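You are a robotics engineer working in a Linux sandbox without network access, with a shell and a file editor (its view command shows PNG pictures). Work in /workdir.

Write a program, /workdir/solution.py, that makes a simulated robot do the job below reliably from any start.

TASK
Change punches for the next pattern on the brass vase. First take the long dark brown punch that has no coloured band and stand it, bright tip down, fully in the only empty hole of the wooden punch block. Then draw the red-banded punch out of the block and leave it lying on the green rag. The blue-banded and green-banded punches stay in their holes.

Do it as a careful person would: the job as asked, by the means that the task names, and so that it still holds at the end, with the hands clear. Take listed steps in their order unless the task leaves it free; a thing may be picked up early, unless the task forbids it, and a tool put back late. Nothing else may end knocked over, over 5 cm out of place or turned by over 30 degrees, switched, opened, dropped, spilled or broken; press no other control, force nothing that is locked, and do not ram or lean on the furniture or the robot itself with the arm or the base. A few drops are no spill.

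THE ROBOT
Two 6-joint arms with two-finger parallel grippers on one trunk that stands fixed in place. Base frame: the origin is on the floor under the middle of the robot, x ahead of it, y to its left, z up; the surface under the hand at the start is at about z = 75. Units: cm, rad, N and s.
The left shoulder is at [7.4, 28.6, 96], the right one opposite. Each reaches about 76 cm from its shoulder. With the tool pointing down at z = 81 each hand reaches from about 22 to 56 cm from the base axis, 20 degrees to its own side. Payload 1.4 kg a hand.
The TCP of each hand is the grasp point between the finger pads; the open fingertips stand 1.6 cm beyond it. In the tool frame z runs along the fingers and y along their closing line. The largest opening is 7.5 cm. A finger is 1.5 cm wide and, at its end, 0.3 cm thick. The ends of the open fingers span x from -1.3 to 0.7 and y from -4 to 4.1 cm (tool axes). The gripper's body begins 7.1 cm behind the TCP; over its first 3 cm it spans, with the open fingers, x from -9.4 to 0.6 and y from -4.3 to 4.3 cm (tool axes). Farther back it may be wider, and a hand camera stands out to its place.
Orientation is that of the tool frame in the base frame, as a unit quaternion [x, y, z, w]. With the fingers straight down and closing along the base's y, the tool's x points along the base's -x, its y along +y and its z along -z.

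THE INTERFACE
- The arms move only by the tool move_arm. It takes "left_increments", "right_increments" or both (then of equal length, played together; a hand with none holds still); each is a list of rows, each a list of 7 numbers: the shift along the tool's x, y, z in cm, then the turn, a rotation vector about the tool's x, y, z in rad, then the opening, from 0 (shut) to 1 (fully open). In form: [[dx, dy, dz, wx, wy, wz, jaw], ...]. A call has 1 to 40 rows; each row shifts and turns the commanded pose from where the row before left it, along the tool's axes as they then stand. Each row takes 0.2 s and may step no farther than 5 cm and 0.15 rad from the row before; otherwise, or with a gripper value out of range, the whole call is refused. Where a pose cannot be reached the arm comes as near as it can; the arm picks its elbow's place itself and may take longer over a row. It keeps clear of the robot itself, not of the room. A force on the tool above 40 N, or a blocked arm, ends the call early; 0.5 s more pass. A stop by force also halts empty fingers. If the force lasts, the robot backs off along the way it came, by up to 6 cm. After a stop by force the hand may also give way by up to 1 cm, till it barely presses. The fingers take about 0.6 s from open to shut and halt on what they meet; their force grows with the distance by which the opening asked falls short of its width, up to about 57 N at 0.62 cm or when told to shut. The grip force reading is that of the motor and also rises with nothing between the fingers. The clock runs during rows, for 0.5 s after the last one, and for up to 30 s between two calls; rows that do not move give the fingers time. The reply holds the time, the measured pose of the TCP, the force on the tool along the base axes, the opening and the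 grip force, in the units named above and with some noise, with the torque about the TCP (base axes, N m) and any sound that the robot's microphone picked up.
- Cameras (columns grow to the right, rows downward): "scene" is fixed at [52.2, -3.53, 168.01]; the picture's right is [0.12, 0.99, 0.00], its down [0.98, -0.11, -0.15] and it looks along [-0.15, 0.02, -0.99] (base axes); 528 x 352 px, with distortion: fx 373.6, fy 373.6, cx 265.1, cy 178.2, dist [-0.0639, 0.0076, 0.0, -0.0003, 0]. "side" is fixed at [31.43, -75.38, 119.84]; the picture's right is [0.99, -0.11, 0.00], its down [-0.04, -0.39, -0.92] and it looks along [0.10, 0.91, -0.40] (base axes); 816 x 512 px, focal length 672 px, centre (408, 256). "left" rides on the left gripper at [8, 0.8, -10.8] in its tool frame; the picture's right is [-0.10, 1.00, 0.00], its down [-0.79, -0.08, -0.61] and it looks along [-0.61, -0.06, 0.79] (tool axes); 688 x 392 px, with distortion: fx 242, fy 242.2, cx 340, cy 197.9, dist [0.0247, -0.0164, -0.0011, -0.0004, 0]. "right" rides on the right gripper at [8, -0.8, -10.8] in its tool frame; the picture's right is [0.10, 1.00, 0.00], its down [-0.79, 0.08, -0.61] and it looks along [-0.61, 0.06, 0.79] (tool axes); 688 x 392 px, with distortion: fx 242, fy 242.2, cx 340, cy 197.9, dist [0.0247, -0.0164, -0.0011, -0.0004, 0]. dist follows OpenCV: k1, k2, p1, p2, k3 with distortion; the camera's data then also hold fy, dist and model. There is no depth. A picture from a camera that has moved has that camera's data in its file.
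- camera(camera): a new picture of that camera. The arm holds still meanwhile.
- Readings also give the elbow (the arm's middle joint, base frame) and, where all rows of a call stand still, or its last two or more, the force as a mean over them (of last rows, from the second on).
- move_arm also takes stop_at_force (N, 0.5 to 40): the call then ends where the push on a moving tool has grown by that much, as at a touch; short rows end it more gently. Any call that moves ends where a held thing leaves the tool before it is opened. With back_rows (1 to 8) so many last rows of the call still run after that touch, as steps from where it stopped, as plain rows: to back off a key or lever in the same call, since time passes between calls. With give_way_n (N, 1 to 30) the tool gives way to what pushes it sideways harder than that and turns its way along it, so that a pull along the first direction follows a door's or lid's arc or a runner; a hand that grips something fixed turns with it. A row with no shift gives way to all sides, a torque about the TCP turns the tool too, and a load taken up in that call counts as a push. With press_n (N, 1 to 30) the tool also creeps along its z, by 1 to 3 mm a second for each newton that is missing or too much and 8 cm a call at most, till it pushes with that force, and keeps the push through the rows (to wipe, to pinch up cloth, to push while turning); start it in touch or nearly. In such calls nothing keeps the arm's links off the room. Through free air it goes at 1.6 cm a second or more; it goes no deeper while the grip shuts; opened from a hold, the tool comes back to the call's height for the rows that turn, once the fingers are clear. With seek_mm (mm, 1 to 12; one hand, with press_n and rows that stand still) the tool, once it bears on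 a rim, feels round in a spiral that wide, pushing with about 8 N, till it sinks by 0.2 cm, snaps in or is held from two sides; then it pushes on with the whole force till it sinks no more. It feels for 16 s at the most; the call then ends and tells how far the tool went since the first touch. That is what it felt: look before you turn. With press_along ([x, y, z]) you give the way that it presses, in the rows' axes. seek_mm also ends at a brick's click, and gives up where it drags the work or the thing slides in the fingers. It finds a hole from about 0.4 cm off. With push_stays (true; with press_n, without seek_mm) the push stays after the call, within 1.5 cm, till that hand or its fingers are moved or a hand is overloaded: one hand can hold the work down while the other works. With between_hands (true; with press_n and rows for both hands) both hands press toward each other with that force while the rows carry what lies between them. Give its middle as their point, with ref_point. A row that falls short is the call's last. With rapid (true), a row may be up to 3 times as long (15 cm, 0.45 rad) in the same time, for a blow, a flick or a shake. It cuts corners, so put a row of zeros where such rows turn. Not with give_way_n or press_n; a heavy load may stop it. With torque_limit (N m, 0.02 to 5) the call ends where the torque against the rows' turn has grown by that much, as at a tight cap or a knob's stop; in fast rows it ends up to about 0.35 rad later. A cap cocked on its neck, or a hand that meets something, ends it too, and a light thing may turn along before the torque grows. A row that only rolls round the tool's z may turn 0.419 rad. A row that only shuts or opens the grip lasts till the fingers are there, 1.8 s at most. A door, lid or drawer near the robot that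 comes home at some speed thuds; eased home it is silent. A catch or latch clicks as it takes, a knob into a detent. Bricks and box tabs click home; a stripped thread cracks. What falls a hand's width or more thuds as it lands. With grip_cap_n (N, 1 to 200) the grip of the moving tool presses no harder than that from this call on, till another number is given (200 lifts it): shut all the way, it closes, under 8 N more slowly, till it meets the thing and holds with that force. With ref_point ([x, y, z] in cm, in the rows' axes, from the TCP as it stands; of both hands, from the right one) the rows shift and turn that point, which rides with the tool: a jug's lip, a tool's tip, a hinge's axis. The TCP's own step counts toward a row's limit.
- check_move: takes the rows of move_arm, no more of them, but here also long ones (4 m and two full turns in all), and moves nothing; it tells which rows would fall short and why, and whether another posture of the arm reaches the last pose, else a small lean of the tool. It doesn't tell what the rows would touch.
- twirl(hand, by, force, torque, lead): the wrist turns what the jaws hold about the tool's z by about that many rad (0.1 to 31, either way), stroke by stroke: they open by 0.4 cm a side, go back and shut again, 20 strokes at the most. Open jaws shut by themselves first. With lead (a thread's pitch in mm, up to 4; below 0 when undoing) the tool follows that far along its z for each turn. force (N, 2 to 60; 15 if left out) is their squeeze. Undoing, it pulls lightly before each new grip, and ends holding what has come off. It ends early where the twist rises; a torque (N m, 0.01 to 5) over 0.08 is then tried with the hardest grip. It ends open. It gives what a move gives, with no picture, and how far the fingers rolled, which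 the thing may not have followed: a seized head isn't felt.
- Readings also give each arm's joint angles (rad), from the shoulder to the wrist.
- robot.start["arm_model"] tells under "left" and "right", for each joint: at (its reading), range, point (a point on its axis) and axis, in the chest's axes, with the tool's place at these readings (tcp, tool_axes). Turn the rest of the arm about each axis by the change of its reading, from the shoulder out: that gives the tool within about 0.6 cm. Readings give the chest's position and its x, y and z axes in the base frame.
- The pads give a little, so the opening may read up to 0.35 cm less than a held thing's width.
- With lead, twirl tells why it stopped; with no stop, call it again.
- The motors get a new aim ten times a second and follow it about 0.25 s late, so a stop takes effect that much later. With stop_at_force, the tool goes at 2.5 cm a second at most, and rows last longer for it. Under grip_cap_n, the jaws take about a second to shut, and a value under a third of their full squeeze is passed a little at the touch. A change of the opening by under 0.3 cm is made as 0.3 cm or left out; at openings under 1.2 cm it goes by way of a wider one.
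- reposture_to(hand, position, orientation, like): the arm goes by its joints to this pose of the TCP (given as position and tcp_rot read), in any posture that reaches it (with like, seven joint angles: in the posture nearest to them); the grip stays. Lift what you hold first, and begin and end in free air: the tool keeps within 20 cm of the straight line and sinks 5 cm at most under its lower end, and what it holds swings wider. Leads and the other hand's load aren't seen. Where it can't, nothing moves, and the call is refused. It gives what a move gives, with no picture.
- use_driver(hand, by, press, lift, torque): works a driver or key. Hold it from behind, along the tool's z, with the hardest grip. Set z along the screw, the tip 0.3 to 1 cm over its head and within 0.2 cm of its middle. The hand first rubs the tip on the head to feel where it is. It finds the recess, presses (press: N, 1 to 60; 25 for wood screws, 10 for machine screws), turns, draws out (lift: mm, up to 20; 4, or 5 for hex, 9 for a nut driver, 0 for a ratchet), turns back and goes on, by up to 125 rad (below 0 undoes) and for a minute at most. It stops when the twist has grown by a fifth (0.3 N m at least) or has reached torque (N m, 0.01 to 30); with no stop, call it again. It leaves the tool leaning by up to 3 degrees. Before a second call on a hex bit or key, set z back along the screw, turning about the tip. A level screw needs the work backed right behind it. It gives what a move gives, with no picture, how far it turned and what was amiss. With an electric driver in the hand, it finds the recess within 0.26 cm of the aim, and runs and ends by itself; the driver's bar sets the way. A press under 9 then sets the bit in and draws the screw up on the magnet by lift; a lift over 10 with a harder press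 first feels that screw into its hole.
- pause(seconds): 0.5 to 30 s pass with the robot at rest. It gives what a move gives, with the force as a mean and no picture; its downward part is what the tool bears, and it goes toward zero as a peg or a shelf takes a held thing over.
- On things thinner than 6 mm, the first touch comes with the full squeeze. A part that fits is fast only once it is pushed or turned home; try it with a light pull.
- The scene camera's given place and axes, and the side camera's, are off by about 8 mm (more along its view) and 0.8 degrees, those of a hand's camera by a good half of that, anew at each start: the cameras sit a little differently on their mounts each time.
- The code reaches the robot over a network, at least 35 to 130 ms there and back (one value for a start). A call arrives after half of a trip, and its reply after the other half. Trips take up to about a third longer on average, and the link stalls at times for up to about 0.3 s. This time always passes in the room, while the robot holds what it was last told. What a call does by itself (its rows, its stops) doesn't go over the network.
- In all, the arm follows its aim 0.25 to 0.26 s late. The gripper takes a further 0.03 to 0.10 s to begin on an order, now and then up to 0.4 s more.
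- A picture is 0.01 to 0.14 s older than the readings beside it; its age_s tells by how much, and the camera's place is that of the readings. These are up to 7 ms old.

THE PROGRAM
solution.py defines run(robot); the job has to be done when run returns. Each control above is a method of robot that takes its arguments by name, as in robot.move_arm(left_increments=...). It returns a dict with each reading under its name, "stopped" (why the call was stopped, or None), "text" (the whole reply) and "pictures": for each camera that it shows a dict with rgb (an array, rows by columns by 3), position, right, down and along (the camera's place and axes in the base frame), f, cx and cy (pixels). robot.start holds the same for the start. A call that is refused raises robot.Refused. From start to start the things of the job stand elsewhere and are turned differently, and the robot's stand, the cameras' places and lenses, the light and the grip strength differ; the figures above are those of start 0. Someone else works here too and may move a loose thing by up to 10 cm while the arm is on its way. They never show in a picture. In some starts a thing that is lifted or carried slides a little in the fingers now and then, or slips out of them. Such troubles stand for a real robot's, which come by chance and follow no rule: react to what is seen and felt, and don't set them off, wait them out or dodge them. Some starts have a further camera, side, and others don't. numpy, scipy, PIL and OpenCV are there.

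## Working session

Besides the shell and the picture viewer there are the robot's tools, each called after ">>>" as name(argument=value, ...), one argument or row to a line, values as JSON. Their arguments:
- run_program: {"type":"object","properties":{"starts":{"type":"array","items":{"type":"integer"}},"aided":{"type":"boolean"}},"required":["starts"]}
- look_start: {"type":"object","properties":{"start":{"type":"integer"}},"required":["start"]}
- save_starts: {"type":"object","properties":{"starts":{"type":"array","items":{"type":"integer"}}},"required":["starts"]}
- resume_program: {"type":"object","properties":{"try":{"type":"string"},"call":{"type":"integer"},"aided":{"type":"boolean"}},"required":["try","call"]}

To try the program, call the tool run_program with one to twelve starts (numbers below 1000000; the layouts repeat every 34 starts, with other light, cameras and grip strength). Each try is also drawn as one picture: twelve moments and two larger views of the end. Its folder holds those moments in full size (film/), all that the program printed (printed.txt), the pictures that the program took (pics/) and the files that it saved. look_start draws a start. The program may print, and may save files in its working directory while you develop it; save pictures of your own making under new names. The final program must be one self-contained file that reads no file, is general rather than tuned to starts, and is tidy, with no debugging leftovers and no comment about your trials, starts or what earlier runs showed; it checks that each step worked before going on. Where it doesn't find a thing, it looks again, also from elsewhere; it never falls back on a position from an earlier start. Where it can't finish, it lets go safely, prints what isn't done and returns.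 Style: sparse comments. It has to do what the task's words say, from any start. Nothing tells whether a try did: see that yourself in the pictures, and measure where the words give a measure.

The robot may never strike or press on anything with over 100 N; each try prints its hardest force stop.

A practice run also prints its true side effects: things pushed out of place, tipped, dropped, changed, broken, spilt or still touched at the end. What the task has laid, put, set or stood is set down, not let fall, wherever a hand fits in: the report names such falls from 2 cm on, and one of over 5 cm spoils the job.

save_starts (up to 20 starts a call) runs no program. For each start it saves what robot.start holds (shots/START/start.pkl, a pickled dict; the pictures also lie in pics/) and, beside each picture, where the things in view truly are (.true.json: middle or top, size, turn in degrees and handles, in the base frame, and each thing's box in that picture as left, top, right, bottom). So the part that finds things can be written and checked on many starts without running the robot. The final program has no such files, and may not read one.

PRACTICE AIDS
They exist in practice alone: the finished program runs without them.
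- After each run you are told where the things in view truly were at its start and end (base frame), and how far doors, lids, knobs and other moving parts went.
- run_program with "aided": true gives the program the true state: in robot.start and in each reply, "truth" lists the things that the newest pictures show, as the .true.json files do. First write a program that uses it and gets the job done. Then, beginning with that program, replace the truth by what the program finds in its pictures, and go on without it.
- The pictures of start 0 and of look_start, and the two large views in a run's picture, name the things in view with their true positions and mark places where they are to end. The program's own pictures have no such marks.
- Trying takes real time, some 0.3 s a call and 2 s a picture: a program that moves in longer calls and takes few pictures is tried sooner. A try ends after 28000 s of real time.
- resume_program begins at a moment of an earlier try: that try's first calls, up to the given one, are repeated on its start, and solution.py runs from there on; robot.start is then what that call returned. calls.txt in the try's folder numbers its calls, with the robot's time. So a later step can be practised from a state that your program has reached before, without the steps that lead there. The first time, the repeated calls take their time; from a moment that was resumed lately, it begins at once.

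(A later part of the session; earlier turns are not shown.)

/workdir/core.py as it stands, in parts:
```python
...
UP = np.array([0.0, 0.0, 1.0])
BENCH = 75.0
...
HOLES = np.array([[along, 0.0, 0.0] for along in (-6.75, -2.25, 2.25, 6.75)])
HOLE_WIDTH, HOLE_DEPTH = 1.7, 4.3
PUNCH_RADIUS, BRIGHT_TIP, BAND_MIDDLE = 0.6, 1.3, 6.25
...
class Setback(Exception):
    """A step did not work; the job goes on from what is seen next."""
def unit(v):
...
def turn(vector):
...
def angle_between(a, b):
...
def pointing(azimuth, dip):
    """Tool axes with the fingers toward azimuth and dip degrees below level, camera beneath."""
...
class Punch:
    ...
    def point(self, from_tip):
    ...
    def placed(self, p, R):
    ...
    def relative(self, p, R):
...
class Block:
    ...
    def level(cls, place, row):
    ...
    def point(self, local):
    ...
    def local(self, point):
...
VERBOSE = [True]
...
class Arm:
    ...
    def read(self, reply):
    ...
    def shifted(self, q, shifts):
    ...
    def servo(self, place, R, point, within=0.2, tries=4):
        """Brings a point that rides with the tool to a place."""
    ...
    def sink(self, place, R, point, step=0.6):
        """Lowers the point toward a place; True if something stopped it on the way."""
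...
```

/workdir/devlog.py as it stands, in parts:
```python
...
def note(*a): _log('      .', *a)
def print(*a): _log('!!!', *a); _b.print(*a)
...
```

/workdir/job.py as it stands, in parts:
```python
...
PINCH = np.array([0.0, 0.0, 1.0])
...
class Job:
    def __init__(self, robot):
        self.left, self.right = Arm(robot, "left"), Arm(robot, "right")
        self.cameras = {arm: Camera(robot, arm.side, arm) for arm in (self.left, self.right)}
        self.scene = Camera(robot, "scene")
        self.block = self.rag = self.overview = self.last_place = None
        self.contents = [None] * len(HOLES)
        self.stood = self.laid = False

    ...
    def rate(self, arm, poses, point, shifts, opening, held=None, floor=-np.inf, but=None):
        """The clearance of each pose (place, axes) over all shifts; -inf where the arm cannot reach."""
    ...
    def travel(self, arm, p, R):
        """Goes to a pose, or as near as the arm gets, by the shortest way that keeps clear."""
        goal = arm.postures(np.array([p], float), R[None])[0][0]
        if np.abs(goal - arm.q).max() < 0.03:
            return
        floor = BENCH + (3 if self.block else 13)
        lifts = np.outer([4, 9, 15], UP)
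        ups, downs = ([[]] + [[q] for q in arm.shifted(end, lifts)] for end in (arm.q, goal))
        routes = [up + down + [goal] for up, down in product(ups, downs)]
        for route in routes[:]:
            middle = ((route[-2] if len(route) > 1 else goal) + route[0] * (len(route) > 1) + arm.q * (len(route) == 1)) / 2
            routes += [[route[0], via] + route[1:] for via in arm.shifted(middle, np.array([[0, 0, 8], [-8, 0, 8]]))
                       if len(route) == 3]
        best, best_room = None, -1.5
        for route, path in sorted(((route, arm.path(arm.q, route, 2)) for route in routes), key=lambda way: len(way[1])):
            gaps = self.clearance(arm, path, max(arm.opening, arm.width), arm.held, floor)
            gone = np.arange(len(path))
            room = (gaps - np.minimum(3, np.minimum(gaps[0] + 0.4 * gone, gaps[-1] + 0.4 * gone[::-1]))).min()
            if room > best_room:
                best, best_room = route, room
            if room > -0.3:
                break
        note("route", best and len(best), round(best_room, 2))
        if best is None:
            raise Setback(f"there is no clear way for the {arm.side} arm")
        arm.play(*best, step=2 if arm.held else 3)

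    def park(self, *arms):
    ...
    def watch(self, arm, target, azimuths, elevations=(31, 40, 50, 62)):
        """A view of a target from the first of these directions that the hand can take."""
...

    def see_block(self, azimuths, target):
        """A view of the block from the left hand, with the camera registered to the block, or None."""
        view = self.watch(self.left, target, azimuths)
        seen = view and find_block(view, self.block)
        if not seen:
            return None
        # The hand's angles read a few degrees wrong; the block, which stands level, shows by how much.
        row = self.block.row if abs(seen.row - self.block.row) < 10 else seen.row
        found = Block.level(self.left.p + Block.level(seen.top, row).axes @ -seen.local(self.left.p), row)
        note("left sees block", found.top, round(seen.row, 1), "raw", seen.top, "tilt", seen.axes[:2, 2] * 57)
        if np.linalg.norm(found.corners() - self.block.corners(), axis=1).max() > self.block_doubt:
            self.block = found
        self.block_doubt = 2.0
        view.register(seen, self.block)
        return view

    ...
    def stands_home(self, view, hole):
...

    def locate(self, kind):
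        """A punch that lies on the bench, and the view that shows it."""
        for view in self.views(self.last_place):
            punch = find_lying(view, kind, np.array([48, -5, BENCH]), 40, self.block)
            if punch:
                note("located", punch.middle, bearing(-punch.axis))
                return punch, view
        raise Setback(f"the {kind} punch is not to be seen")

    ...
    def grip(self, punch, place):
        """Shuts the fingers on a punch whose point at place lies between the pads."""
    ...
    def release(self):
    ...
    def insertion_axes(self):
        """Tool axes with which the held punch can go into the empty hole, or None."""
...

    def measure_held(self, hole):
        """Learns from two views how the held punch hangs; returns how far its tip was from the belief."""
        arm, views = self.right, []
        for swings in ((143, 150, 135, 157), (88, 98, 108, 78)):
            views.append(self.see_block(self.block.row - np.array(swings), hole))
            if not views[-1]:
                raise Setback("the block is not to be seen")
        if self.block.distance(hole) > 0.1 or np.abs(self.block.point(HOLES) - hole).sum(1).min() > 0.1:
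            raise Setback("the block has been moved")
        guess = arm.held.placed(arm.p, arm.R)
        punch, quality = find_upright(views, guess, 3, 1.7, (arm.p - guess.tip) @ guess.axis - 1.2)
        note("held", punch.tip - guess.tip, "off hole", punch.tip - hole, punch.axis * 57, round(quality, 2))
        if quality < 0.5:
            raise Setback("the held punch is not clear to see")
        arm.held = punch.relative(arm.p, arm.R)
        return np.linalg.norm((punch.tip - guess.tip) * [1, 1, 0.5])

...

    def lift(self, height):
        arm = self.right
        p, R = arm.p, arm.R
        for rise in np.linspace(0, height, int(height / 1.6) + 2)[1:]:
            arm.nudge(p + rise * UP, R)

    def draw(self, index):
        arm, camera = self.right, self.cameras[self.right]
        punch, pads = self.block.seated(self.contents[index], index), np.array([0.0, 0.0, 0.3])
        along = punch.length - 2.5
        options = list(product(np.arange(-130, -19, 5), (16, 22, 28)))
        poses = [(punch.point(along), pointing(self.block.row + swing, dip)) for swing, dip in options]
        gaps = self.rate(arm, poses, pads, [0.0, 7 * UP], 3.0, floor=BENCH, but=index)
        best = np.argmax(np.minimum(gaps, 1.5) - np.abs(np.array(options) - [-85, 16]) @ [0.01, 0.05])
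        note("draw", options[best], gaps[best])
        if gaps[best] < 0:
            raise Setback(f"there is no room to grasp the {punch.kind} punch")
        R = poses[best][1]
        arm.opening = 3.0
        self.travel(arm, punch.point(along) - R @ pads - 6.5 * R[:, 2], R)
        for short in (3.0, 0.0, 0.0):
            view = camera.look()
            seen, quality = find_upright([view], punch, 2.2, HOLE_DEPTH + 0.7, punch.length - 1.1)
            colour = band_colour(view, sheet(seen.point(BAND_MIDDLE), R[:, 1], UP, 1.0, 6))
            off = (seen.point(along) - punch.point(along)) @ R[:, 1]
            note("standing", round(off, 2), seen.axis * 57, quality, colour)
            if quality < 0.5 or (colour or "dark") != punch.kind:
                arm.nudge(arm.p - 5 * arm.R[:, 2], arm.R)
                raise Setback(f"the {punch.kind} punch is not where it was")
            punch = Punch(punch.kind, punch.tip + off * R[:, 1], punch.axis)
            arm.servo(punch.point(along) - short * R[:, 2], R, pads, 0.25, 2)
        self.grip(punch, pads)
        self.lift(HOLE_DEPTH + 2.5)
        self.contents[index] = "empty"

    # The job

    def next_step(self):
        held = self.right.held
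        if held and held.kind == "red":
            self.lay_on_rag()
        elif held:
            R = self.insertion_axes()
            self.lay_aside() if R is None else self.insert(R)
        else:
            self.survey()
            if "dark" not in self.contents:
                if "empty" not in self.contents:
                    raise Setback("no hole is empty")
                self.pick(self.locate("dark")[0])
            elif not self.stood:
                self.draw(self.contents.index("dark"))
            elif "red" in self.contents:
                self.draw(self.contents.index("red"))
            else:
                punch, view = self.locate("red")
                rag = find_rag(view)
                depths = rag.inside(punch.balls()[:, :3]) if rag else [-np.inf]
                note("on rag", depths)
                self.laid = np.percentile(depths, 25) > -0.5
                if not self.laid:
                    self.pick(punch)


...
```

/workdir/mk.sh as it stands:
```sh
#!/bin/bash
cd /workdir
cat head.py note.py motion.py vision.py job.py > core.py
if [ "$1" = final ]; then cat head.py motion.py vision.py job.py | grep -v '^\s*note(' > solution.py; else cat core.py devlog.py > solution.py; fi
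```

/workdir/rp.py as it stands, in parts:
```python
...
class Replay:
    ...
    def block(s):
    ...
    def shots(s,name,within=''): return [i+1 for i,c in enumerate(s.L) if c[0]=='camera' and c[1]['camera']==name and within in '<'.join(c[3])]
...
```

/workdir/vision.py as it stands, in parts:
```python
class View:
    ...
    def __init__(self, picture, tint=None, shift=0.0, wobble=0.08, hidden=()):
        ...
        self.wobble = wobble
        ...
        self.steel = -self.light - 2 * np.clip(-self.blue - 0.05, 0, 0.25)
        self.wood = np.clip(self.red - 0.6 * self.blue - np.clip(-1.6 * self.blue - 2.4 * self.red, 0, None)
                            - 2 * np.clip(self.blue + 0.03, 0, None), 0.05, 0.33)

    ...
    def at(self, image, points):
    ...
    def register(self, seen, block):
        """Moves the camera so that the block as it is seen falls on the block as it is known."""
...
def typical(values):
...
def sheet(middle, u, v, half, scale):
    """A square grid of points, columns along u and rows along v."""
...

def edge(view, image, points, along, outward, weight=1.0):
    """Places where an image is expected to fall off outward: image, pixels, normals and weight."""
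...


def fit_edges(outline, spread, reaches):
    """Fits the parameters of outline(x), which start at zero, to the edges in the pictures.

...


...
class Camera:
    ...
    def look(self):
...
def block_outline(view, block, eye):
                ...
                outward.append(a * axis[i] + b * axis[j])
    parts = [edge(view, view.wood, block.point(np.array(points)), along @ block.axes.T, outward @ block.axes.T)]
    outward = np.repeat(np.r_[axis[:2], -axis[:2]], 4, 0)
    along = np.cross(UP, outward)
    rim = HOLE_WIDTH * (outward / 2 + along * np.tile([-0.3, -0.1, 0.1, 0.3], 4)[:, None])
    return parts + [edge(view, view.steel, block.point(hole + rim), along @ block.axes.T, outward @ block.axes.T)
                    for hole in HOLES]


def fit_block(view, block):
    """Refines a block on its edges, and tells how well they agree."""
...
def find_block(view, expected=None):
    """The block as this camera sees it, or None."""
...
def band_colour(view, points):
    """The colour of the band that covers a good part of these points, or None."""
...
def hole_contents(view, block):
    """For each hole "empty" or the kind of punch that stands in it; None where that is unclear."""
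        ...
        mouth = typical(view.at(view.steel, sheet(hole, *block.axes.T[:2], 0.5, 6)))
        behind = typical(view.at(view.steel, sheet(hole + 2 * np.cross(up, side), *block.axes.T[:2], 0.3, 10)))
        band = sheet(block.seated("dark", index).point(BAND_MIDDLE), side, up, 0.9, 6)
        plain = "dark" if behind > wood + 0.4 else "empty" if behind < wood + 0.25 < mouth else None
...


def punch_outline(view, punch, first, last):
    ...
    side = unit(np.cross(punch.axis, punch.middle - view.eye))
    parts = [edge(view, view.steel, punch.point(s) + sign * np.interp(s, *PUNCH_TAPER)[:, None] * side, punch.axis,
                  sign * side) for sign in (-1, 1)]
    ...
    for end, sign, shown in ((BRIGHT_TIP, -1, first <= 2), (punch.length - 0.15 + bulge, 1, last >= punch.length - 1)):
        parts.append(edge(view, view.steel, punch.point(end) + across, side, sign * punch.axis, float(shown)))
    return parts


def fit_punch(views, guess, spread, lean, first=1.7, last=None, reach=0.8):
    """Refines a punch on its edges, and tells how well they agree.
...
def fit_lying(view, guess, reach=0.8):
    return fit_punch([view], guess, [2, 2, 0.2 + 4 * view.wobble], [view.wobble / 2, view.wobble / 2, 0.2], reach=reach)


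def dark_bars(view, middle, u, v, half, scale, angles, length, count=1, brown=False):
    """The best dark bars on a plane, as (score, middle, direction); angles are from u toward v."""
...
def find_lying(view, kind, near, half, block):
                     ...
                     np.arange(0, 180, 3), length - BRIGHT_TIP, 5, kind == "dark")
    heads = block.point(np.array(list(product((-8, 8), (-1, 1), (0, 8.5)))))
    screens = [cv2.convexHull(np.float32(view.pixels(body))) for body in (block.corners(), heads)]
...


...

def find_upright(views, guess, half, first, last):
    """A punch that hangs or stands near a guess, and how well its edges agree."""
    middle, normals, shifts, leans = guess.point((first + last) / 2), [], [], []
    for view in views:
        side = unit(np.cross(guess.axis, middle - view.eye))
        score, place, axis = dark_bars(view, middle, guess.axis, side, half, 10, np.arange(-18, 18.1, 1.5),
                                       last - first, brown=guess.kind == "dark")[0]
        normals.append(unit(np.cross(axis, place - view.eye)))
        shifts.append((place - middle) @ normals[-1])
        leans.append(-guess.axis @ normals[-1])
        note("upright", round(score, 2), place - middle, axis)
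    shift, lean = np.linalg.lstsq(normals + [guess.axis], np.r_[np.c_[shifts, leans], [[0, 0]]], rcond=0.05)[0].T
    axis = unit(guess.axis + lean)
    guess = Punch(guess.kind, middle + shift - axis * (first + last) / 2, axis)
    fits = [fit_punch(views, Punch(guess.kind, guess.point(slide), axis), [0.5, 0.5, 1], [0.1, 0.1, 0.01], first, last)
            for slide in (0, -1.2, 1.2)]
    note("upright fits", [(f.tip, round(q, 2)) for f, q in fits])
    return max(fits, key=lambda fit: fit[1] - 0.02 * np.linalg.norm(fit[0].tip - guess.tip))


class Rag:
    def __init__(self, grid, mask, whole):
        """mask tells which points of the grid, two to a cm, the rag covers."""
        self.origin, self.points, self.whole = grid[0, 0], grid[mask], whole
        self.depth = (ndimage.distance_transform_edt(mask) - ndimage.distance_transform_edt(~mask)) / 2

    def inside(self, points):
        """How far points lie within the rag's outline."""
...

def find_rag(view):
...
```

View /workdir/m0.png

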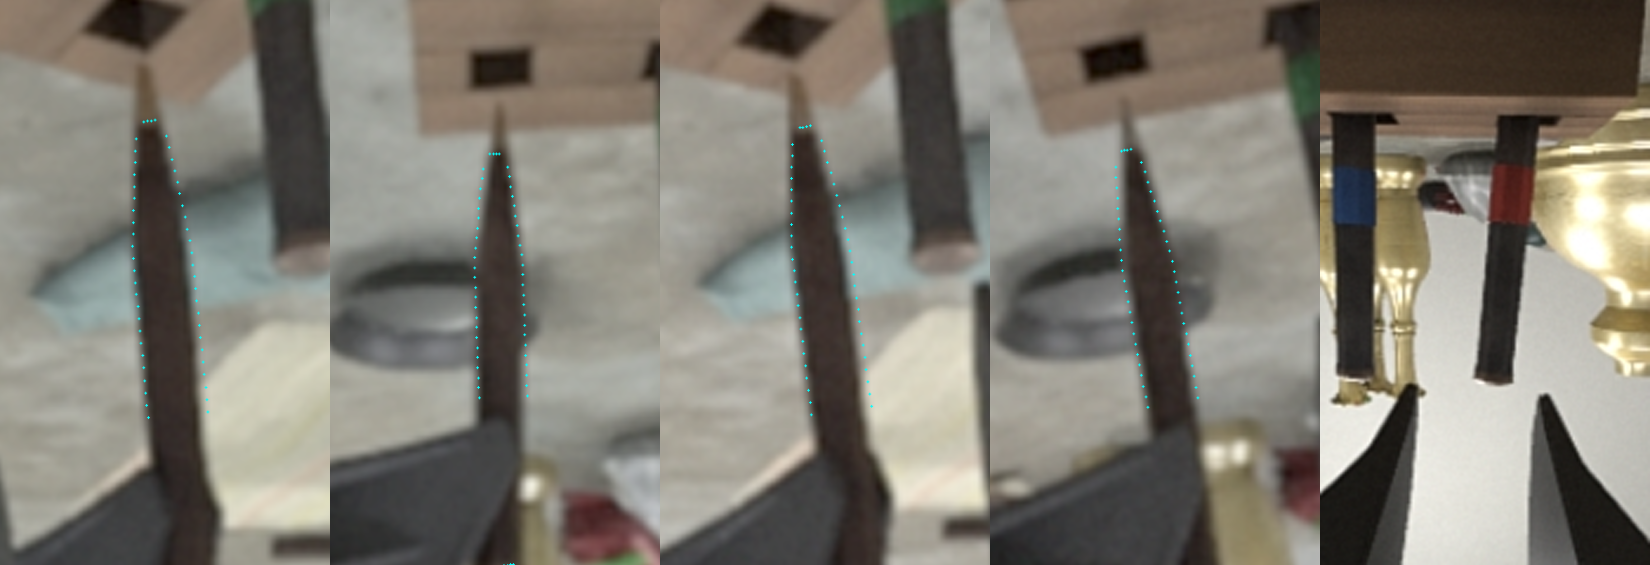

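```bash
cd /workdir && python3 - <<'EOF'
s=open('vision.py').read()
def rep(a,b):
    global s
    assert s.count(a)==1,(s.count(a),a); s=s.replace(a,b)
def between(a,b,new):
    global s
    i=s.index(a); j=s.index(b,i); s=s[:i]+new+s[j:]
rep("""        self.wood = np.clip(""","""        self.shade = -np.minimum(np.exp(-self.steel), 1.3)
        self.wood = np.clip(""")
between("def edge(","def fit_edges",'''def edge(view, image, points, along, outward, weight=1.0, inset=0.0):
    """Places where an image is expected to fall off outward: image, pixels, normals and weight."""
    pixels = view.pixels(points)
    normals = unit((view.pixels(points + 0.01 * along) - pixels)[:, ::-1] * [1, -1] + 1e-12)
    normals *= np.sign(((view.pixels(points + 0.01 * outward) - pixels) * normals).sum(1))[:, None]
    return image, pixels - inset * normals, normals, weight


''')
rep("along @ block.axes.T, outward @ block.axes.T)]\n    outward","along @ block.axes.T, outward @ block.axes.T,\n                  inset=0.8)]\n    outward")
rep("edge(view, view.steel, block.point(hole + rim)","edge(view, view.shade, block.point(hole + rim)")
rep("edge(view, view.steel, punch.point(s) + sign","edge(view, view.shade, punch.point(s) + sign")
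rep("edge(view, view.steel, punch.point(end)","edge(view, view.shade, punch.point(end)")
rep("""        behind = typical(view.at(view.steel, sheet(hole + 2 * np.cross(up, side), *block.axes.T[:2], 0.3, 10)))
""","""        behind = np.max([typical(view.at(view.steel, sheet(hole + 2 * np.cross(up, side) + k * side,
                                                           *block.axes.T[:2], 0.3, 10))) for k in (-0.5, 0, 0.5)])
""")
rep("product((-8, 8), (-1, 1), (0, 8.5))","product((-9.5, 9.5), (-2.5, 2.5), (0, 9))")
rep("[2, 2, 0.2 + 4 * view.wobble], [view.wobble / 2, view.wobble / 2, 0.2]","[2, 2, 0.2], [view.wobble / 2, view.wobble / 2, 0.2]")
between("def find_upright(","class Rag:",'''def find_upright(views, guess, half, first, last):
    """A punch that hangs or stands near a guess, and how well its edges agree."""
    middle, normals, misses = guess.point((first + last) / 2), [guess.axis], [[0, 0]]
    for view in views:
        side = unit(np.cross(guess.axis, middle - view.eye))
        score, place, axis = dark_bars(view, middle, guess.axis, side, half, 10, np.arange(-21, 21.1, 1.5),
                                       last - first, brown=guess.kind == "dark")[0]
        normals.append(unit(np.cross(axis, place - view.eye)))
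        misses.append(np.array([place - middle, -guess.axis]) @ normals[-1])
        note("upright", round(score, 2), place - middle, axis)
    shift, lean = np.linalg.lstsq(normals, misses, rcond=0.1)[0].T
    axis = unit(guess.axis + lean)
    punch = Punch(guess.kind, middle + shift - axis * (first + last) / 2, axis)
    if first < 2:
        punch.tip = punch.point(shaft_end(views, punch, BRIGHT_TIP, -1) - BRIGHT_TIP)
    return fit_punch(views, punch, [0.3, 0.3, 0.2], [0.05, 0.05, 0.01], first, last, 0.5)


def shaft_end(views, punch, near, way):
    """How far from the tip the dark shaft ends, going one way (-1 or 1) along it."""
    ends = near + np.arange(-3, 3, 0.1)
    inside, beyond = (np.array([np.nan_to_num(view.at(view.shade, punch.point(ends[:, None] + way * steps)), nan=-0.5)
                                for view in views]) for steps in (-np.arange(0.1, 2.5, 0.1), np.arange(0.1, 0.5, 0.1)))
    return ends[np.argmax((np.minimum(inside.mean(2), inside[..., :4].mean(2)) - beyond.mean(2)).sum(0))]


''')
open('vision.py','w').write(s)

s=open('job.py').read()
between("    def see_block(","    def locate(self, kind)",'''    def see_block(self, arm, hole, swings):
        """A view from a hand and the block as it shows there; swings are directions from the row."""
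        target = self.block.top if hole is None else self.block.point(HOLES[hole])
        view = self.watch(arm, target, self.block.row + np.array(swings))
        return view, view and find_block(view, self.block)

    def place_block(self, arm, seen):
        """A hand's angles read some degrees wrong; the block, which stands level, shows by how much."""
        row = self.block.row if abs(seen.row - self.block.row) < 10 else seen.row
        self.block = Block.level(arm.p - turn(np.radians(row) * UP) @ seen.local(arm.p), row)
        note(arm.side, "sees block", self.block.top, round(seen.row, 1), "raw", seen.top, "tilt", seen.axes[:2, 2] * 57)

    def two_views(self, arm, hole, *directions):
        """Views of a hole from two sides, with their cameras registered to the block."""
        views = []
        for swings in directions:
            view, seen = self.see_block(arm, hole, swings)
            if not seen:
                self.lost_block = True
                raise Setback("the block is not to be seen")
            if not views:
                self.place_block(arm, seen)
            view.register(seen, self.block)
            views.append(view)
        return views

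    def take_overview(self):
        self.park(self.right, self.left)
        self.overview = self.scene.look()
        self.rag = find_rag(self.overview)

    def locate_block(self):
        """Finds the block; True if the overview shows it."""
        self.take_overview()
        for view in self.views(self.block and self.block.top):
            seen = find_block(view, self.block)
            if seen:
                self.block, self.lost_block = Block.level(seen.top, seen.row), False
                note("scene block", seen.top, seen.row)
                self.park(self.left)
                return view is self.overview
        raise Setback("the block is not to be seen")

    def survey(self):
        """Finds the block and what stands in it."""
        from_above = self.locate_block()
        top = self.block.top
        for swing in (-85, -65, -100, -50):
            view, seen = self.see_block(self.right, None, swing + np.array([0, 10, 20, 30]))
            contents = hole_contents(view, seen) if seen else [None]
            if None not in contents:
                break
        else:
            raise Setback("the holes of the block are not clear to see")
        self.contents = contents
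        self.place_block(self.right, seen)
        if from_above and np.linalg.norm(self.block.top - top) < 4:
            self.scene.shift += self.block.top - top
            self.overview.eye += self.block.top - top
            self.rag = find_rag(self.overview)
        self.stood = "dark" in contents and stands_home(view, seen, contents.index("dark"))

''')
between("    def measure_held(","    def lift(",'''    def measure_held(self, hole, half):
        """Learns how the held punch hangs and where the block stands; returns how far the belief was off."""
        arm = self.right
        guess = arm.held.placed(arm.p, arm.R)
        believed = self.block.local(guess.tip)
        views = self.two_views(self.left, hole, (-143, -150, -135, -157), (-88, -98, -108, -78))
        pinch = arm.p + arm.R @ PINCH
        near = Punch("dark", self.block.point(believed), guess.axis) if half < 2 else guess
        punch, quality = find_upright(views, near, half, 1.7, (pinch - guess.tip) @ guess.axis - 1.6)
        note("held", self.block.local(punch.tip) - believed, "off hole", punch.tip - self.block.point(HOLES[hole]), punch.axis * 57, round(quality, 2))
        if quality < 0.55:
            raise Setback("the held punch is not clear to see")
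        surprise = np.linalg.norm((self.block.local(punch.tip) - believed) * [1, 1, 0.5])
        offset = (pinch - punch.point((pinch - punch.tip) @ punch.axis)) * [1, 1, 0]
        self.block = Block(self.block.top + offset, self.block.axes)
        arm.held = punch.relative(arm.p - offset, arm.R)
        note("block by hand", self.block.top, "held", arm.held.tip, arm.held.axis * 57)
        return surprise

    def insert(self, R):
        arm, hole = self.right, self.contents.index("empty")
        self.park(self.left)
        self.travel(arm, self.block.point(HOLES[hole] + 9 * UP) - R @ arm.held.tip, R)
        for attempt in range(5):
            surprise = self.measure_held(hole, 1.8 if attempt else 4)
            mouth, held = self.block.point(HOLES[hole]), arm.held.placed(arm.p, arm.R)
            if np.linalg.norm((held.tip - mouth)[:2]) > 4 or angle_between(held.axis, UP) > 15:
                return
            R = turn(np.cross(held.axis, UP)) @ arm.R
            if not attempt:
                arm.servo(np.r_[mouth[:2], held.tip[2]], R, arm.held.tip, 0.8, 1)
            arm.servo(mouth + 1.2 * UP, R, arm.held.tip, 0.2, 3)
            if attempt and surprise < 0.45:
                break
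        for _ in range(2):
            arm.sink(mouth - (HOLE_DEPTH + 1.5) * UP, R, arm.held.tip)
            depth = (mouth - arm.p - arm.R @ arm.held.tip)[2]
            note("depth", depth)
            if not 1 < depth < HOLE_DEPTH - 0.7:
                break
        if depth < HOLE_DEPTH - 1.5:
            self.lift(max(depth, 0) + 3)
            raise Setback("the punch did not go into the hole")
        self.contents[hole] = "dark"
        self.release()

''')
between("    def draw(self, index)","    # The job",'''    def draw(self, hole):
        arm, pads = self.right, np.array([0.0, 0.0, 0.5])
        views = self.two_views(arm, hole, (-88, -80, -72), (-45, -38, -52, -30))
        seated = self.block.seated(self.contents[hole], hole)
        shaft, along = (HOLE_DEPTH + 0.6, seated.length - 1.2), seated.length - 2.5
        punch, quality = find_upright(views, seated, 1.3, *shaft)
        note("to draw", punch.point(along), punch.axis * 57, quality)
        if quality < 0.55:
            punch = seated
        options = list(product(np.arange(-130, -19, 5), (16, 21, 26)))
        poses = [(punch.point(along), pointing(self.block.row + swing, dip)) for swing, dip in options]
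        gaps = self.rate(arm, poses, pads, [0.0, 7 * UP], 3.3, floor=BENCH, but=hole)
        best = np.argmax(np.minimum(gaps, 1.5) - np.abs(np.array(options) - [-85, 16]) @ [0.01, 0.05])
        note("draw", options[best], gaps[best])
        if gaps[best] < 0:
            raise Setback(f"there is no room to grasp the {punch.kind} punch")
        R = poses[best][1]
        across, onward = R[:, 1], R[:, 2]
        arm.opening = 3.3
        self.travel(arm, punch.point(along) - R @ pads - 6.5 * onward, R)
        aside = (punch.point(along) - seated.point(along)) @ across
        for short in (3.0, 0.0):
            view = self.cameras[arm].look()
            seen, quality = find_upright([view], punch, 2.2, *shaft)
            colour = band_colour(view, seen.point(np.linspace(-1.8, 1.8, 30) + BAND_MIDDLE))
            off = (seen.point(along) - punch.point(along)) @ across
            note("standing", round(off, 2), seen.axis * 57, quality, colour)
            if quality < 0.5 or (colour or "dark") != punch.kind:
                raise Setback(f"the {punch.kind} punch is not where it was")
            punch = Punch(punch.kind, punch.tip + off * across, punch.axis)
            arm.servo(punch.point(along) - short * onward, R, pads, 0.25, 2)
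        # The pads will set a leaning punch straight, so they shut over the middle of its hole.
        arm.servo(punch.point(along) - aside * across, R, pads, 0.3, 1)
        self.grip(punch, pads)
        self.lift(HOLE_DEPTH + 2.5)
        self.contents[hole] = "empty"

''')
rep("""        elif held:
            R = self.insertion_axes()""","""        elif held:
            if self.lost_block:
                self.locate_block()
            R = self.insertion_axes()""")
rep("self.stood = self.laid = False","self.stood = self.laid = self.lost_block = False")
rep("""            middle = ((route[-2] if len(route) > 1 else goal) + route[0] * (len(route) > 1) + arm.q * (len(route) == 1)) / 2
            routes += [[route[0], via] + route[1:] for via in arm.shifted(middle, np.array([[0, 0, 8], [-8, 0, 8]]))
                       if len(route) == 3]
""","@@")
rep("""        for route in routes[:]:
@@""","""        for up, down in zip(ups[1:], downs[1:]):
            routes += [up + [via] + down + [goal]
                       for via in arm.shifted((up[0] + down[0]) / 2, np.array([[0, 0, 8], [-8, 0, 8], [-8, 0, 0]]))]
""")
open('job.py','w').write(s)
s=open('vision.py').read()
rep("class Rag:",'''def stands_home(view, block, hole):
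    """Whether the head of the dark punch is as low as it is with the tip on the floor of the hole."""
    seated = block.seated("dark", hole)
    punch, _ = find_upright([view], seated, 1.3, HOLE_DEPTH + 0.6, seated.length - 1.2)
    head = punch.point(shaft_end([view], punch, seated.length + 1, 1))
    note("head", block.local(head), _)
    return block.local(head)[2] < seated.length - HOLE_DEPTH + 1.2


class Rag:''')
open('vision.py','w').write(s)
EOF
./mk.sh; cat > t1.py <<'EOF'
from rp import *
for run in('007_start14','007_start3'):
    r=Replay(run); ix=r.shots('left','insert')
    for pair in(ix[:1],ix[1:3],ix[3:5]):
        V=[]; VERBOSE[0]=False
        for i in pair:
            v=r.view(i); b=r.block(); s=find_block(v,b); v.register(s,b); V.append(v); print('   ',i,s.top-b.top,fit_block(r.view(i),s)[1])
        VERBOSE[0]=True
        c=np.array(r.truth['dark chasing punch']['centre']); g=Punch('dark',c-6.25*UP+[1.5,-1.5,1.],UP)
        p,q=find_upright(V,g,4,1.7,7.7); print(p.middle-c,p.axis*57,q)
    for i in r.shots('left','survey')[1:6]:
        VERBOSE[0]=False; v=r.view(i); s=find_block(v,r.block()); print(i,hole_contents(v,s),end=' '); VERBOSE[0]=True;core.note=lambda *a:a[0]=='head' and print(*a); stands_home(v,s,0)
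EOF
python3 t1.py;  python3 tv.py scene | cut -c1-60 | paste - - 
```

```text
    24 [ 0.28 -0.49 -1.13] 0.8
      . upright 0.55 [-0.34 -0.26 -0.11] [0.17 0.13 0.98]
[ 1.26 -1.68  1.18] [ 4.14  3.25 56.76] 0.8125
    26 [ 0.3  -0.49 -1.13] 0.7833333333333333
    28 [ 0.71  0.56 -0.63] 0.9017857142857143
      . upright 0.56 [-0.27 -0.2   0.26] [-0.1  -0.08  0.99]
      . upright 0.55 [ 0.13  1.6  -0.76] [0.01 0.16 0.99]
[-0.33  0.29  1.44] [-7.21  5.73 56.25] 0.6041666666666666
    31 [ 0.42 -0.31 -1.16] 0.7833333333333333
    33 [ 0.74  0.75 -0.63] 0.9017857142857143
      . upright 0.56 [-0.33 -0.24 -1.09] [-0.15 -0.11  0.98]
      . upright 0.5 [ 0.07  1.63 -0.62] [0.01 0.13 0.99]
[-0.31  0.23  0.68] [-5.77  2.12 56.67] 0.7083333333333334
54 ['dark', 'green', 'blue', 'red'] head [-8.63  0.52  7.69] 0.9166666666666666
67 ['dark', 'green', 'blue', 'red'] head [-8.64  0.53  7.7 ] 0.8958333333333334
99 ['dark', 'green', 'blue', 'empty'] head [-8.84  0.67  7.46] 0.9583333333333334
101 ['dark', 'green', 'blue', 'empty'] head [-8.67  1.3   7.86] 1.0
108 ['dark', 'green', 'blue', 'empty'] head [-8.84  0.69  7.46] 0.9791666666666666
    56 [ 0.21 -1.73  0.99] 0.8405797101449275
[ 1.04 -1.73 -0.15] [ 2.46  1.17 56.94] 1.0
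    58 [ 0.21 -1.7   1.01] 0.8260869565217391
    60 [-0.19 -2.62  0.44] 0.8839285714285714
[-0.25  0.27  1.12] [-3.48  4.96 56.68] 0.6666666666666666
    65 [ 0.33 -1.54  0.94] 0.8059701492537313
    67 [-0.18 -2.53  0.46] 0.8839285714285714
[-0.13  0.06  1.67] [ 1.03 -2.97 56.91] 0.6875
38 ['empty', 'green', 'blue', 'red'] head [-6.21 -0.02  6.39] 0.15789473684210525
91 ['dark', 'green', 'blue', 'red'] head [-8.27  0.62  7.37] 1.0
99 ['dark', 'green', 'blue', 'red'] head [-8.37  0.6   7.64] 1.0
107 ['dark', 'green', 'blue', 'red'] head [-8.36  0.62  7.65] 1.0
115 ['dark', 'green', 'blue', 'red'] head [-8.3   0.56  7.54] 1.0
0 sc B [-1.11 -0.47 -0.13] 90  P [-0.86  0.09] 0 R [-1.32 -0	1 sc B [-0.36  0.97  0.15] 89  P [-3.97  2.96] 179 R [-0.89 
2 sc B [ 1.01  0.21 -0.16] 89  P [0.83 0.37] 0 R [ 0.6  -0.4	3 sc B [0.16 0.7  0.57] 90  P [0.08 0.55] 1 R [ 0.23 -0.25] 
4 sc B [0.24 0.1  0.51] 90  P [-0.01  0.08] 0 R [ 0.44 -1.11	5 sc B [-0.49 -1.67 -0.12] 90  P [-0.42 -1.46] 0 R [-0.58 -2
6 sc B [ 0.95 -0.49  0.5 ] 90  P [ 0.98 -0.48] 0 R [ 1.24 -1	7 sc B [ 0.05 -0.8   0.34] 90  P [-0.26 -2.16] -180 R [ 0.08
8 sc B [0.09 1.1  0.24] 89  P [-0.2   1.03] -1 R [-0.16 -0.0	9 sc B [-1.07  0.28  0.08] 89  P [-1.06  0.4 ] 0 R [-1.31 -0
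10 sc B [1.06 1.41 0.53] 91  P [1.58 1.16] 0 R [1.6  0.61] 1	11 sc B [ 1.12 -1.86 -0.19] 90  P [ 1.17 -1.67] 0 R [ 1.11 -
12 sc B [-0.45 -0.28 -0.22] 90  P [-0.41  0.08] 1 R [-0.74 -	13 sc B [-1.66  0.18  0.39] 90  P [-1.71  0.06] 0 R [-1.52 -
14 sc B [-0.04  0.22  0.19] 90  P [0.04 0.16] 0 R [-0.06 -0.	15 sc B [-0.47 -1.37  0.38] 90  P [-0.43 -1.73] 1 R [-0.27 -
16 sc B [-1.1   0.05 -0.16] 90  P [-1.02  0.55] -3 R [-1.09 	17 sc B [-1.11  0.39  0.47] 90  P [-1.06  0.27] 1 R [-0.8  -
18 sc B [0.81 1.04 0.66] 90  P [0.5  0.93] 0 R [ 0.78 -0.02]	19 sc B [ 0.07  0.39 -0.04] 90  P [0.06 0.59] 0 R [-0.21  0.
```

```bash
cd /workdir && wc -l head.py motion.py vision.py job.py && cat head.py motion.py
```

```text
  132 head.py
  158 motion.py
  400 vision.py
  490 job.py
 1180 total
"""Stands the dark punch in the block's empty hole, then lays the red-banded punch on the rag.

The right arm does the work and the left hand's camera watches the block. Lengths are in cm.
"""
from collections import namedtuple
from itertools import combinations, product

import cv2
import numpy as np
from scipy import ndimage
from scipy.optimize import minimize
from scipy.spatial.distance import cdist
from scipy.spatial.transform import Rotation

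UP = np.array([0.0, 0.0, 1.0])
BENCH = 75.0
BLOCK_SIZE = np.array([18.0, 6.0, 5.5])
HOLES = np.array([[along, 0.0, 0.0] for along in (-6.75, -2.25, 2.25, 6.75)])
HOLE_WIDTH, HOLE_DEPTH = 1.7, 4.3
PUNCH_RADIUS, BRIGHT_TIP, BAND_MIDDLE = 0.6, 1.3, 6.25
PUNCH_TAPER = ([1.3, 2.8, 4.3], [0.28, 0.47, 0.63])

FULL_OPENING = 7.5
JOINT_PLAY = np.array([3, 9, 5, 4, 4, 5]) * 1e-3
# The shape of a finger, by distance behind the TCP.
FINGER_THICKNESS = ([-1.3, -0.3, 1, 2.5, 4, 5.5], [0.23, 0.42, 0.63, 1.2, 1.85, 2.42])
FINGER_RELIEF = ([-1.6, 0.7, 3], [0.02, 0.1, 0.25])
FINGER_BACK = ([-1.6, 3, 4.8], [-0.5, -4.7, -9.3])
FINGER_FRONT = 0.7
CAMERA_PLACE = np.array([8.0, 0.0, -10.8])
CHEST_LOW, CHEST_HIGH = np.array([-12.0, -36.0, 85.0]), np.array([12.0, 36.0, 92.0])


class Setback(Exception):
    """A step did not work; the job goes on from what is seen next."""


def unit(v):
    return v / np.linalg.norm(v, axis=-1, keepdims=True)


def turn(vector):
    return Rotation.from_rotvec(vector).as_matrix()


def turn_vector(matrix):
    return Rotation.from_matrix(matrix).as_rotvec()


def heading(degrees):
    return np.array([np.cos(np.radians(degrees)), np.sin(np.radians(degrees)), 0.0])


def bearing(v):
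    return np.degrees(np.arctan2(v[1], v[0]))


def angle_between(a, b):
    return np.degrees(np.arccos(np.clip(unit(a) @ unit(b), -1, 1)))


def pointing(azimuth, dip):
    """Tool axes with the fingers toward azimuth and dip degrees below level, camera beneath."""
    z = heading(azimuth) * np.cos(np.radians(dip)) - UP * np.sin(np.radians(dip))
    y = heading(azimuth + 90)
    return np.c_[np.cross(y, z), y, z]


def frame(first, second):
    third = unit(np.cross(first, second))
    return np.c_[first, np.cross(third, first), third]


def box_distance(points, half):
    beyond = np.abs(points) - half
    return np.linalg.norm(np.maximum(beyond, 0), axis=-1) + np.minimum(beyond.max(-1), 0)


def sized(points, radius):
    return np.concatenate([points, np.broadcast_to(radius, points.shape[:-1])[..., None]], -1)


class Punch:
    def __init__(self, kind, tip, axis):
        """The kind is "dark" or the colour of the band; the axis runs from the tip to the head."""
        self.kind, self.tip, self.axis = kind, tip, unit(axis)
        self.length = 12.5 if kind == "dark" else 11.5

    def point(self, from_tip):
        return self.tip + np.multiply.outer(from_tip, self.axis)

    @property
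    def middle(self):
        return self.point(self.length / 2)

    def placed(self, p, R):
        return Punch(self.kind, p + R @ self.tip, R @ self.axis)

    def relative(self, p, R):
        return Punch(self.kind, (self.tip - p) @ R, self.axis @ R)

    def balls(self, radius=0.7):
        return sized(self.point(np.linspace(0.5, self.length - 0.5, 12)), radius)


class Block:
    def __init__(self, top, axes):
        """The middle of the top face, and the axes: along the row of holes, across it, up."""
        self.top, self.axes = top, axes

    @classmethod
    def level(cls, place, row):
        return cls(np.r_[place[:2], BENCH + BLOCK_SIZE[2]], turn(np.radians(row) * UP))

    @property
    def row(self):
        return bearing(self.axes[:, 0])

    def point(self, local):
        return self.top + local @ self.axes.T

    def local(self, point):
        return (point - self.top) @ self.axes

    def corners(self):
        return self.point(np.array(list(product((-0.5, 0.5), (-0.5, 0.5), (-1, 0)))) * BLOCK_SIZE)

    def distance(self, points):
        return box_distance(self.local(points) + UP * BLOCK_SIZE / 2, BLOCK_SIZE / 2)

    def seated(self, kind, hole):
        return Punch(kind, self.point(HOLES[hole] - HOLE_DEPTH * UP), self.axes[:, 2])


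def finger_edges(opening, side, z):
    """The outer front edge and the inner back edge of a finger, in the tool frame."""
    front = np.c_[np.full_like(z, FINGER_FRONT), side * (opening / 2 + np.interp(-z, *FINGER_THICKNESS)), z]
    back = np.c_[np.interp(-z, *FINGER_BACK), side * (opening / 2 + np.interp(-z, *FINGER_RELIEF)), z]
    return front, back


def hand_balls(opening):
    """Balls (x, y, z, radius) in the tool frame that cover the fingers, the body and the camera."""
    balls = []
    for z in np.linspace(1.4, -5.5, 9):
        radius = np.interp(-z, *FINGER_THICKNESS) / 2
        for x in np.arange(FINGER_FRONT - radius, np.interp(-z, *FINGER_BACK), -max(1.0, 2 * radius)):
            balls += [[x, side * (opening / 2 + radius), z, radius] for side in (-1, 1)]
    balls += [[x, y, -7.5, 1.8] for x in np.linspace(-8.3, -0.8, 4) for y in np.linspace(-3.5, 3.5, 4)]
    balls += [[-4.4, 0, z, 3.2] for z in (-11, -14, -17)]
    balls += [[x, 0, -12.8, 1.2] for x in (0, 2, 4, 6)] + [[8.5, 0, -12.5, 2.4]]
    return np.array(balls)


class Arm:
    """An arm, moved along paths in joint space. held is the punch in its hand, in the tool frame."""

    def __init__(self, robot, side):
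        self.robot, self.side = robot, side
        start = robot.start
        model = start["arm_model"][side]
        chest, origin = np.array(start["chest axes"]).T, np.array(start["chest position"])
        self.used = [i for i, (low, high) in enumerate(model["range"]) if high > low]
        self.zero = np.array(model["at"])[self.used]
        self.low, self.high = np.array(model["range"])[self.used].T
        self.pivots = np.array(model["point"])[self.used] @ chest.T + origin
        self.axes = unit(np.array(model["axis"])[self.used] @ chest.T)
        self.tcp = chest @ model["tcp"] + origin
        self.tool = turn(turn_vector(chest @ np.array(model["tool_axes"]).T))
        self.read(start)
        self.aim = self.q.copy()
        self.slack = np.zeros(6)
        self.opening = FULL_OPENING
        self.held = None

    def read(self, reply):
        self.p = np.array(reply[self.side + "_position"])
        self.R = Rotation.from_quat(reply[self.side + "_tcp_rot"]).as_matrix()
        self.q = np.array(reply[self.side + "_joint angles"])[self.used]
        self.width = reply[self.side + "_grip_width"]

    def forward(self, q):
        """TCP, tool axes, joint pivots and joint axes for one posture or a stack of them."""
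        lead = q.shape[:-1]
        steps = turn(((q - self.zero)[..., None] * self.axes).reshape(-1, 3)).reshape(*lead, 6, 3, 3)
        R, shift, pivots, axes = np.broadcast_to(np.eye(3), (*lead, 3, 3)), 0.0, [], []
        for i in range(6):
            pivots.append(R @ self.pivots[i] + shift)
            axes.append(R @ self.axes[i])
            R = R @ steps[..., i, :, :]
            shift = pivots[-1] - R @ self.pivots[i]
        return R @ self.tcp + shift, R @ self.tool, np.stack(pivots, -2), np.stack(axes, -2)

    def nearest(self, p, R, seed, margin=0.04):
        """Postures nearest to the given poses, and by how much they miss."""
        q = np.broadcast_to(seed, (*p.shape[:-1], 6)).astype(float)
        for _ in range(30):
            tcp, tool, pivots, axes = self.forward(q)
            error = np.concatenate([p - tcp, 20 * turn_vector(R @ tool.swapaxes(-1, -2))], -1)
            if np.abs(error).max() < 0.005:
                break
            J = np.concatenate([np.cross(axes, tcp[..., None, :] - pivots), 20 * axes], -1)
            step = np.linalg.solve(J @ J.swapaxes(-1, -2) + 0.5 * np.eye(6), J @ error[..., None])[..., 0]
            step /= np.maximum(1, np.abs(step).max(-1, keepdims=True) / 0.4)
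            q = np.clip(q + step, self.low + margin, self.high - margin)
        return q, np.linalg.norm(error, axis=-1)

    def postures(self, p, R, margin=0.1):
        """Postures for a stack of poses, and which of them reach."""
        seeds = np.array([[0.5, 0.7, 1.5, 0.7, 1.57, roll] for roll in (-1.2, 1.2)])
        q, miss = self.nearest(np.repeat(p, 2, 0), np.repeat(R, 2, 0), np.tile(seeds, (len(p), 1)), margin)
        best = 2 * np.arange(len(p)) + miss.reshape(-1, 2).argmin(1)
        return q[best], miss[best] < 0.1

    def shifted(self, q, shifts):
        p, R, _, _ = self.forward(q)
        return self.nearest(p + shifts, R, q)[0]

    def balls(self, q, opening, held):
        """Balls that cover the hand, its load and the forearm, for a stack of postures."""
        local = np.vstack([hand_balls(opening)] + ([held.balls()] if held else []))
        p, R, pivots, axes = self.forward(q)
        links = np.concatenate([np.linspace(pivots[:, 2], pivots[:, 3], 5, axis=1), pivots[:, 4:5],
                                pivots[:, 4:5] - 4 * axes[:, 4:5]], 1)
        return np.concatenate([sized(p[:, None] + local[:, :3] @ R.swapaxes(1, 2), local[:, 3]), sized(links, 3.8)], 1)

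    def path(self, start, aims, step):
        path = [start]
        for aim in aims:
            p, R, _, _ = self.forward(np.linspace(path[-1], aim, 13))
            longest = np.linalg.norm(np.diff(p, axis=0), axis=1).max() / step
            widest = np.linalg.norm(turn_vector(R[:-1].swapaxes(1, 2) @ R[1:]), axis=1).max() / min(0.05 * step, 0.13)
            path.extend(np.linspace(path[-1], aim, int(12 * max(longest, widest)) + 2)[1:])

    def play(self, *aims, step=2.5):
        path = self.path(self.aim, aims, step)
        p, R, _, _ = self.forward(path)
        back = R[:-1].swapaxes(1, 2)
        rows = np.c_[(back @ np.diff(p, axis=0)[..., None])[..., 0], turn_vector(back @ R[1:]),
                     np.full(len(back), self.opening / FULL_OPENING)]
        before, change = self.q, path[-1] - self.aim
        for first in range(0, len(rows), 40):
            reply = self.robot.move_arm(**{self.side + "_increments": rows[first:first + 40].tolist()})
            self.read(reply)
            if reply["stopped"]:
                break
        moved = self.q - before
        self.slack = np.where(np.abs(moved) > 0.0025, np.sign(moved), np.clip(self.slack + change / JOINT_PLAY, -1, 1))
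        self.aim = self.q.copy() if reply["stopped"] else path[-1]
        if self.held and self.width < 0.7:
            self.held = None
            raise Setback("the punch slipped out of the fingers")
        if reply["stopped"]:
            raise Setback(f"the {self.side} arm was stopped: {reply['stopped']}")

    def nudge(self, p, R, step=1.0):
        """One move toward a pose close by, allowing for the friction in each joint."""
        tcp, tool, _, _ = self.forward(self.q)
        goal, _ = self.nearest(tcp + p - self.p, R @ self.R.T @ tool, self.q, 0.02)
        error = goal - self.q
        change = np.where(np.abs(error) > 0.0015, error + JOINT_PLAY * (np.sign(error) - self.slack), 0)
        self.play(np.clip(self.aim + change, self.low + 0.01, self.high - 0.01), step=step)

    def servo(self, place, R, point, within=0.2, tries=4):
        """Brings a point that rides with the tool to a place."""
        for _ in range(tries):
            off = (self.p + self.R @ point - place) * [1, 1, 0.5]
            if max(np.linalg.norm(off), 8 * np.linalg.norm(turn_vector(R @ self.R.T))) < within:
                return
            self.nudge(place - R @ point, R)

    def relax(self):
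        self.play(self.q.copy())

    def set_opening(self, opening):
        self.opening = opening
        self.play(self.aim)

    def sink(self, place, R, point, step=0.6):
        """Lowers the point toward a place; True if something stopped it on the way."""
        stalls = 0
        while stalls < 2:
            height = (self.p + self.R @ point)[2]
            if height < place[2] + 0.1:
                return False
            self.nudge(np.r_[place[:2], height - step] - R @ point, R, 0.5)
            stalls = stalls + 1 if height - (self.p + self.R @ point)[2] < 0.25 * step else 0
        self.relax()
        return True
```

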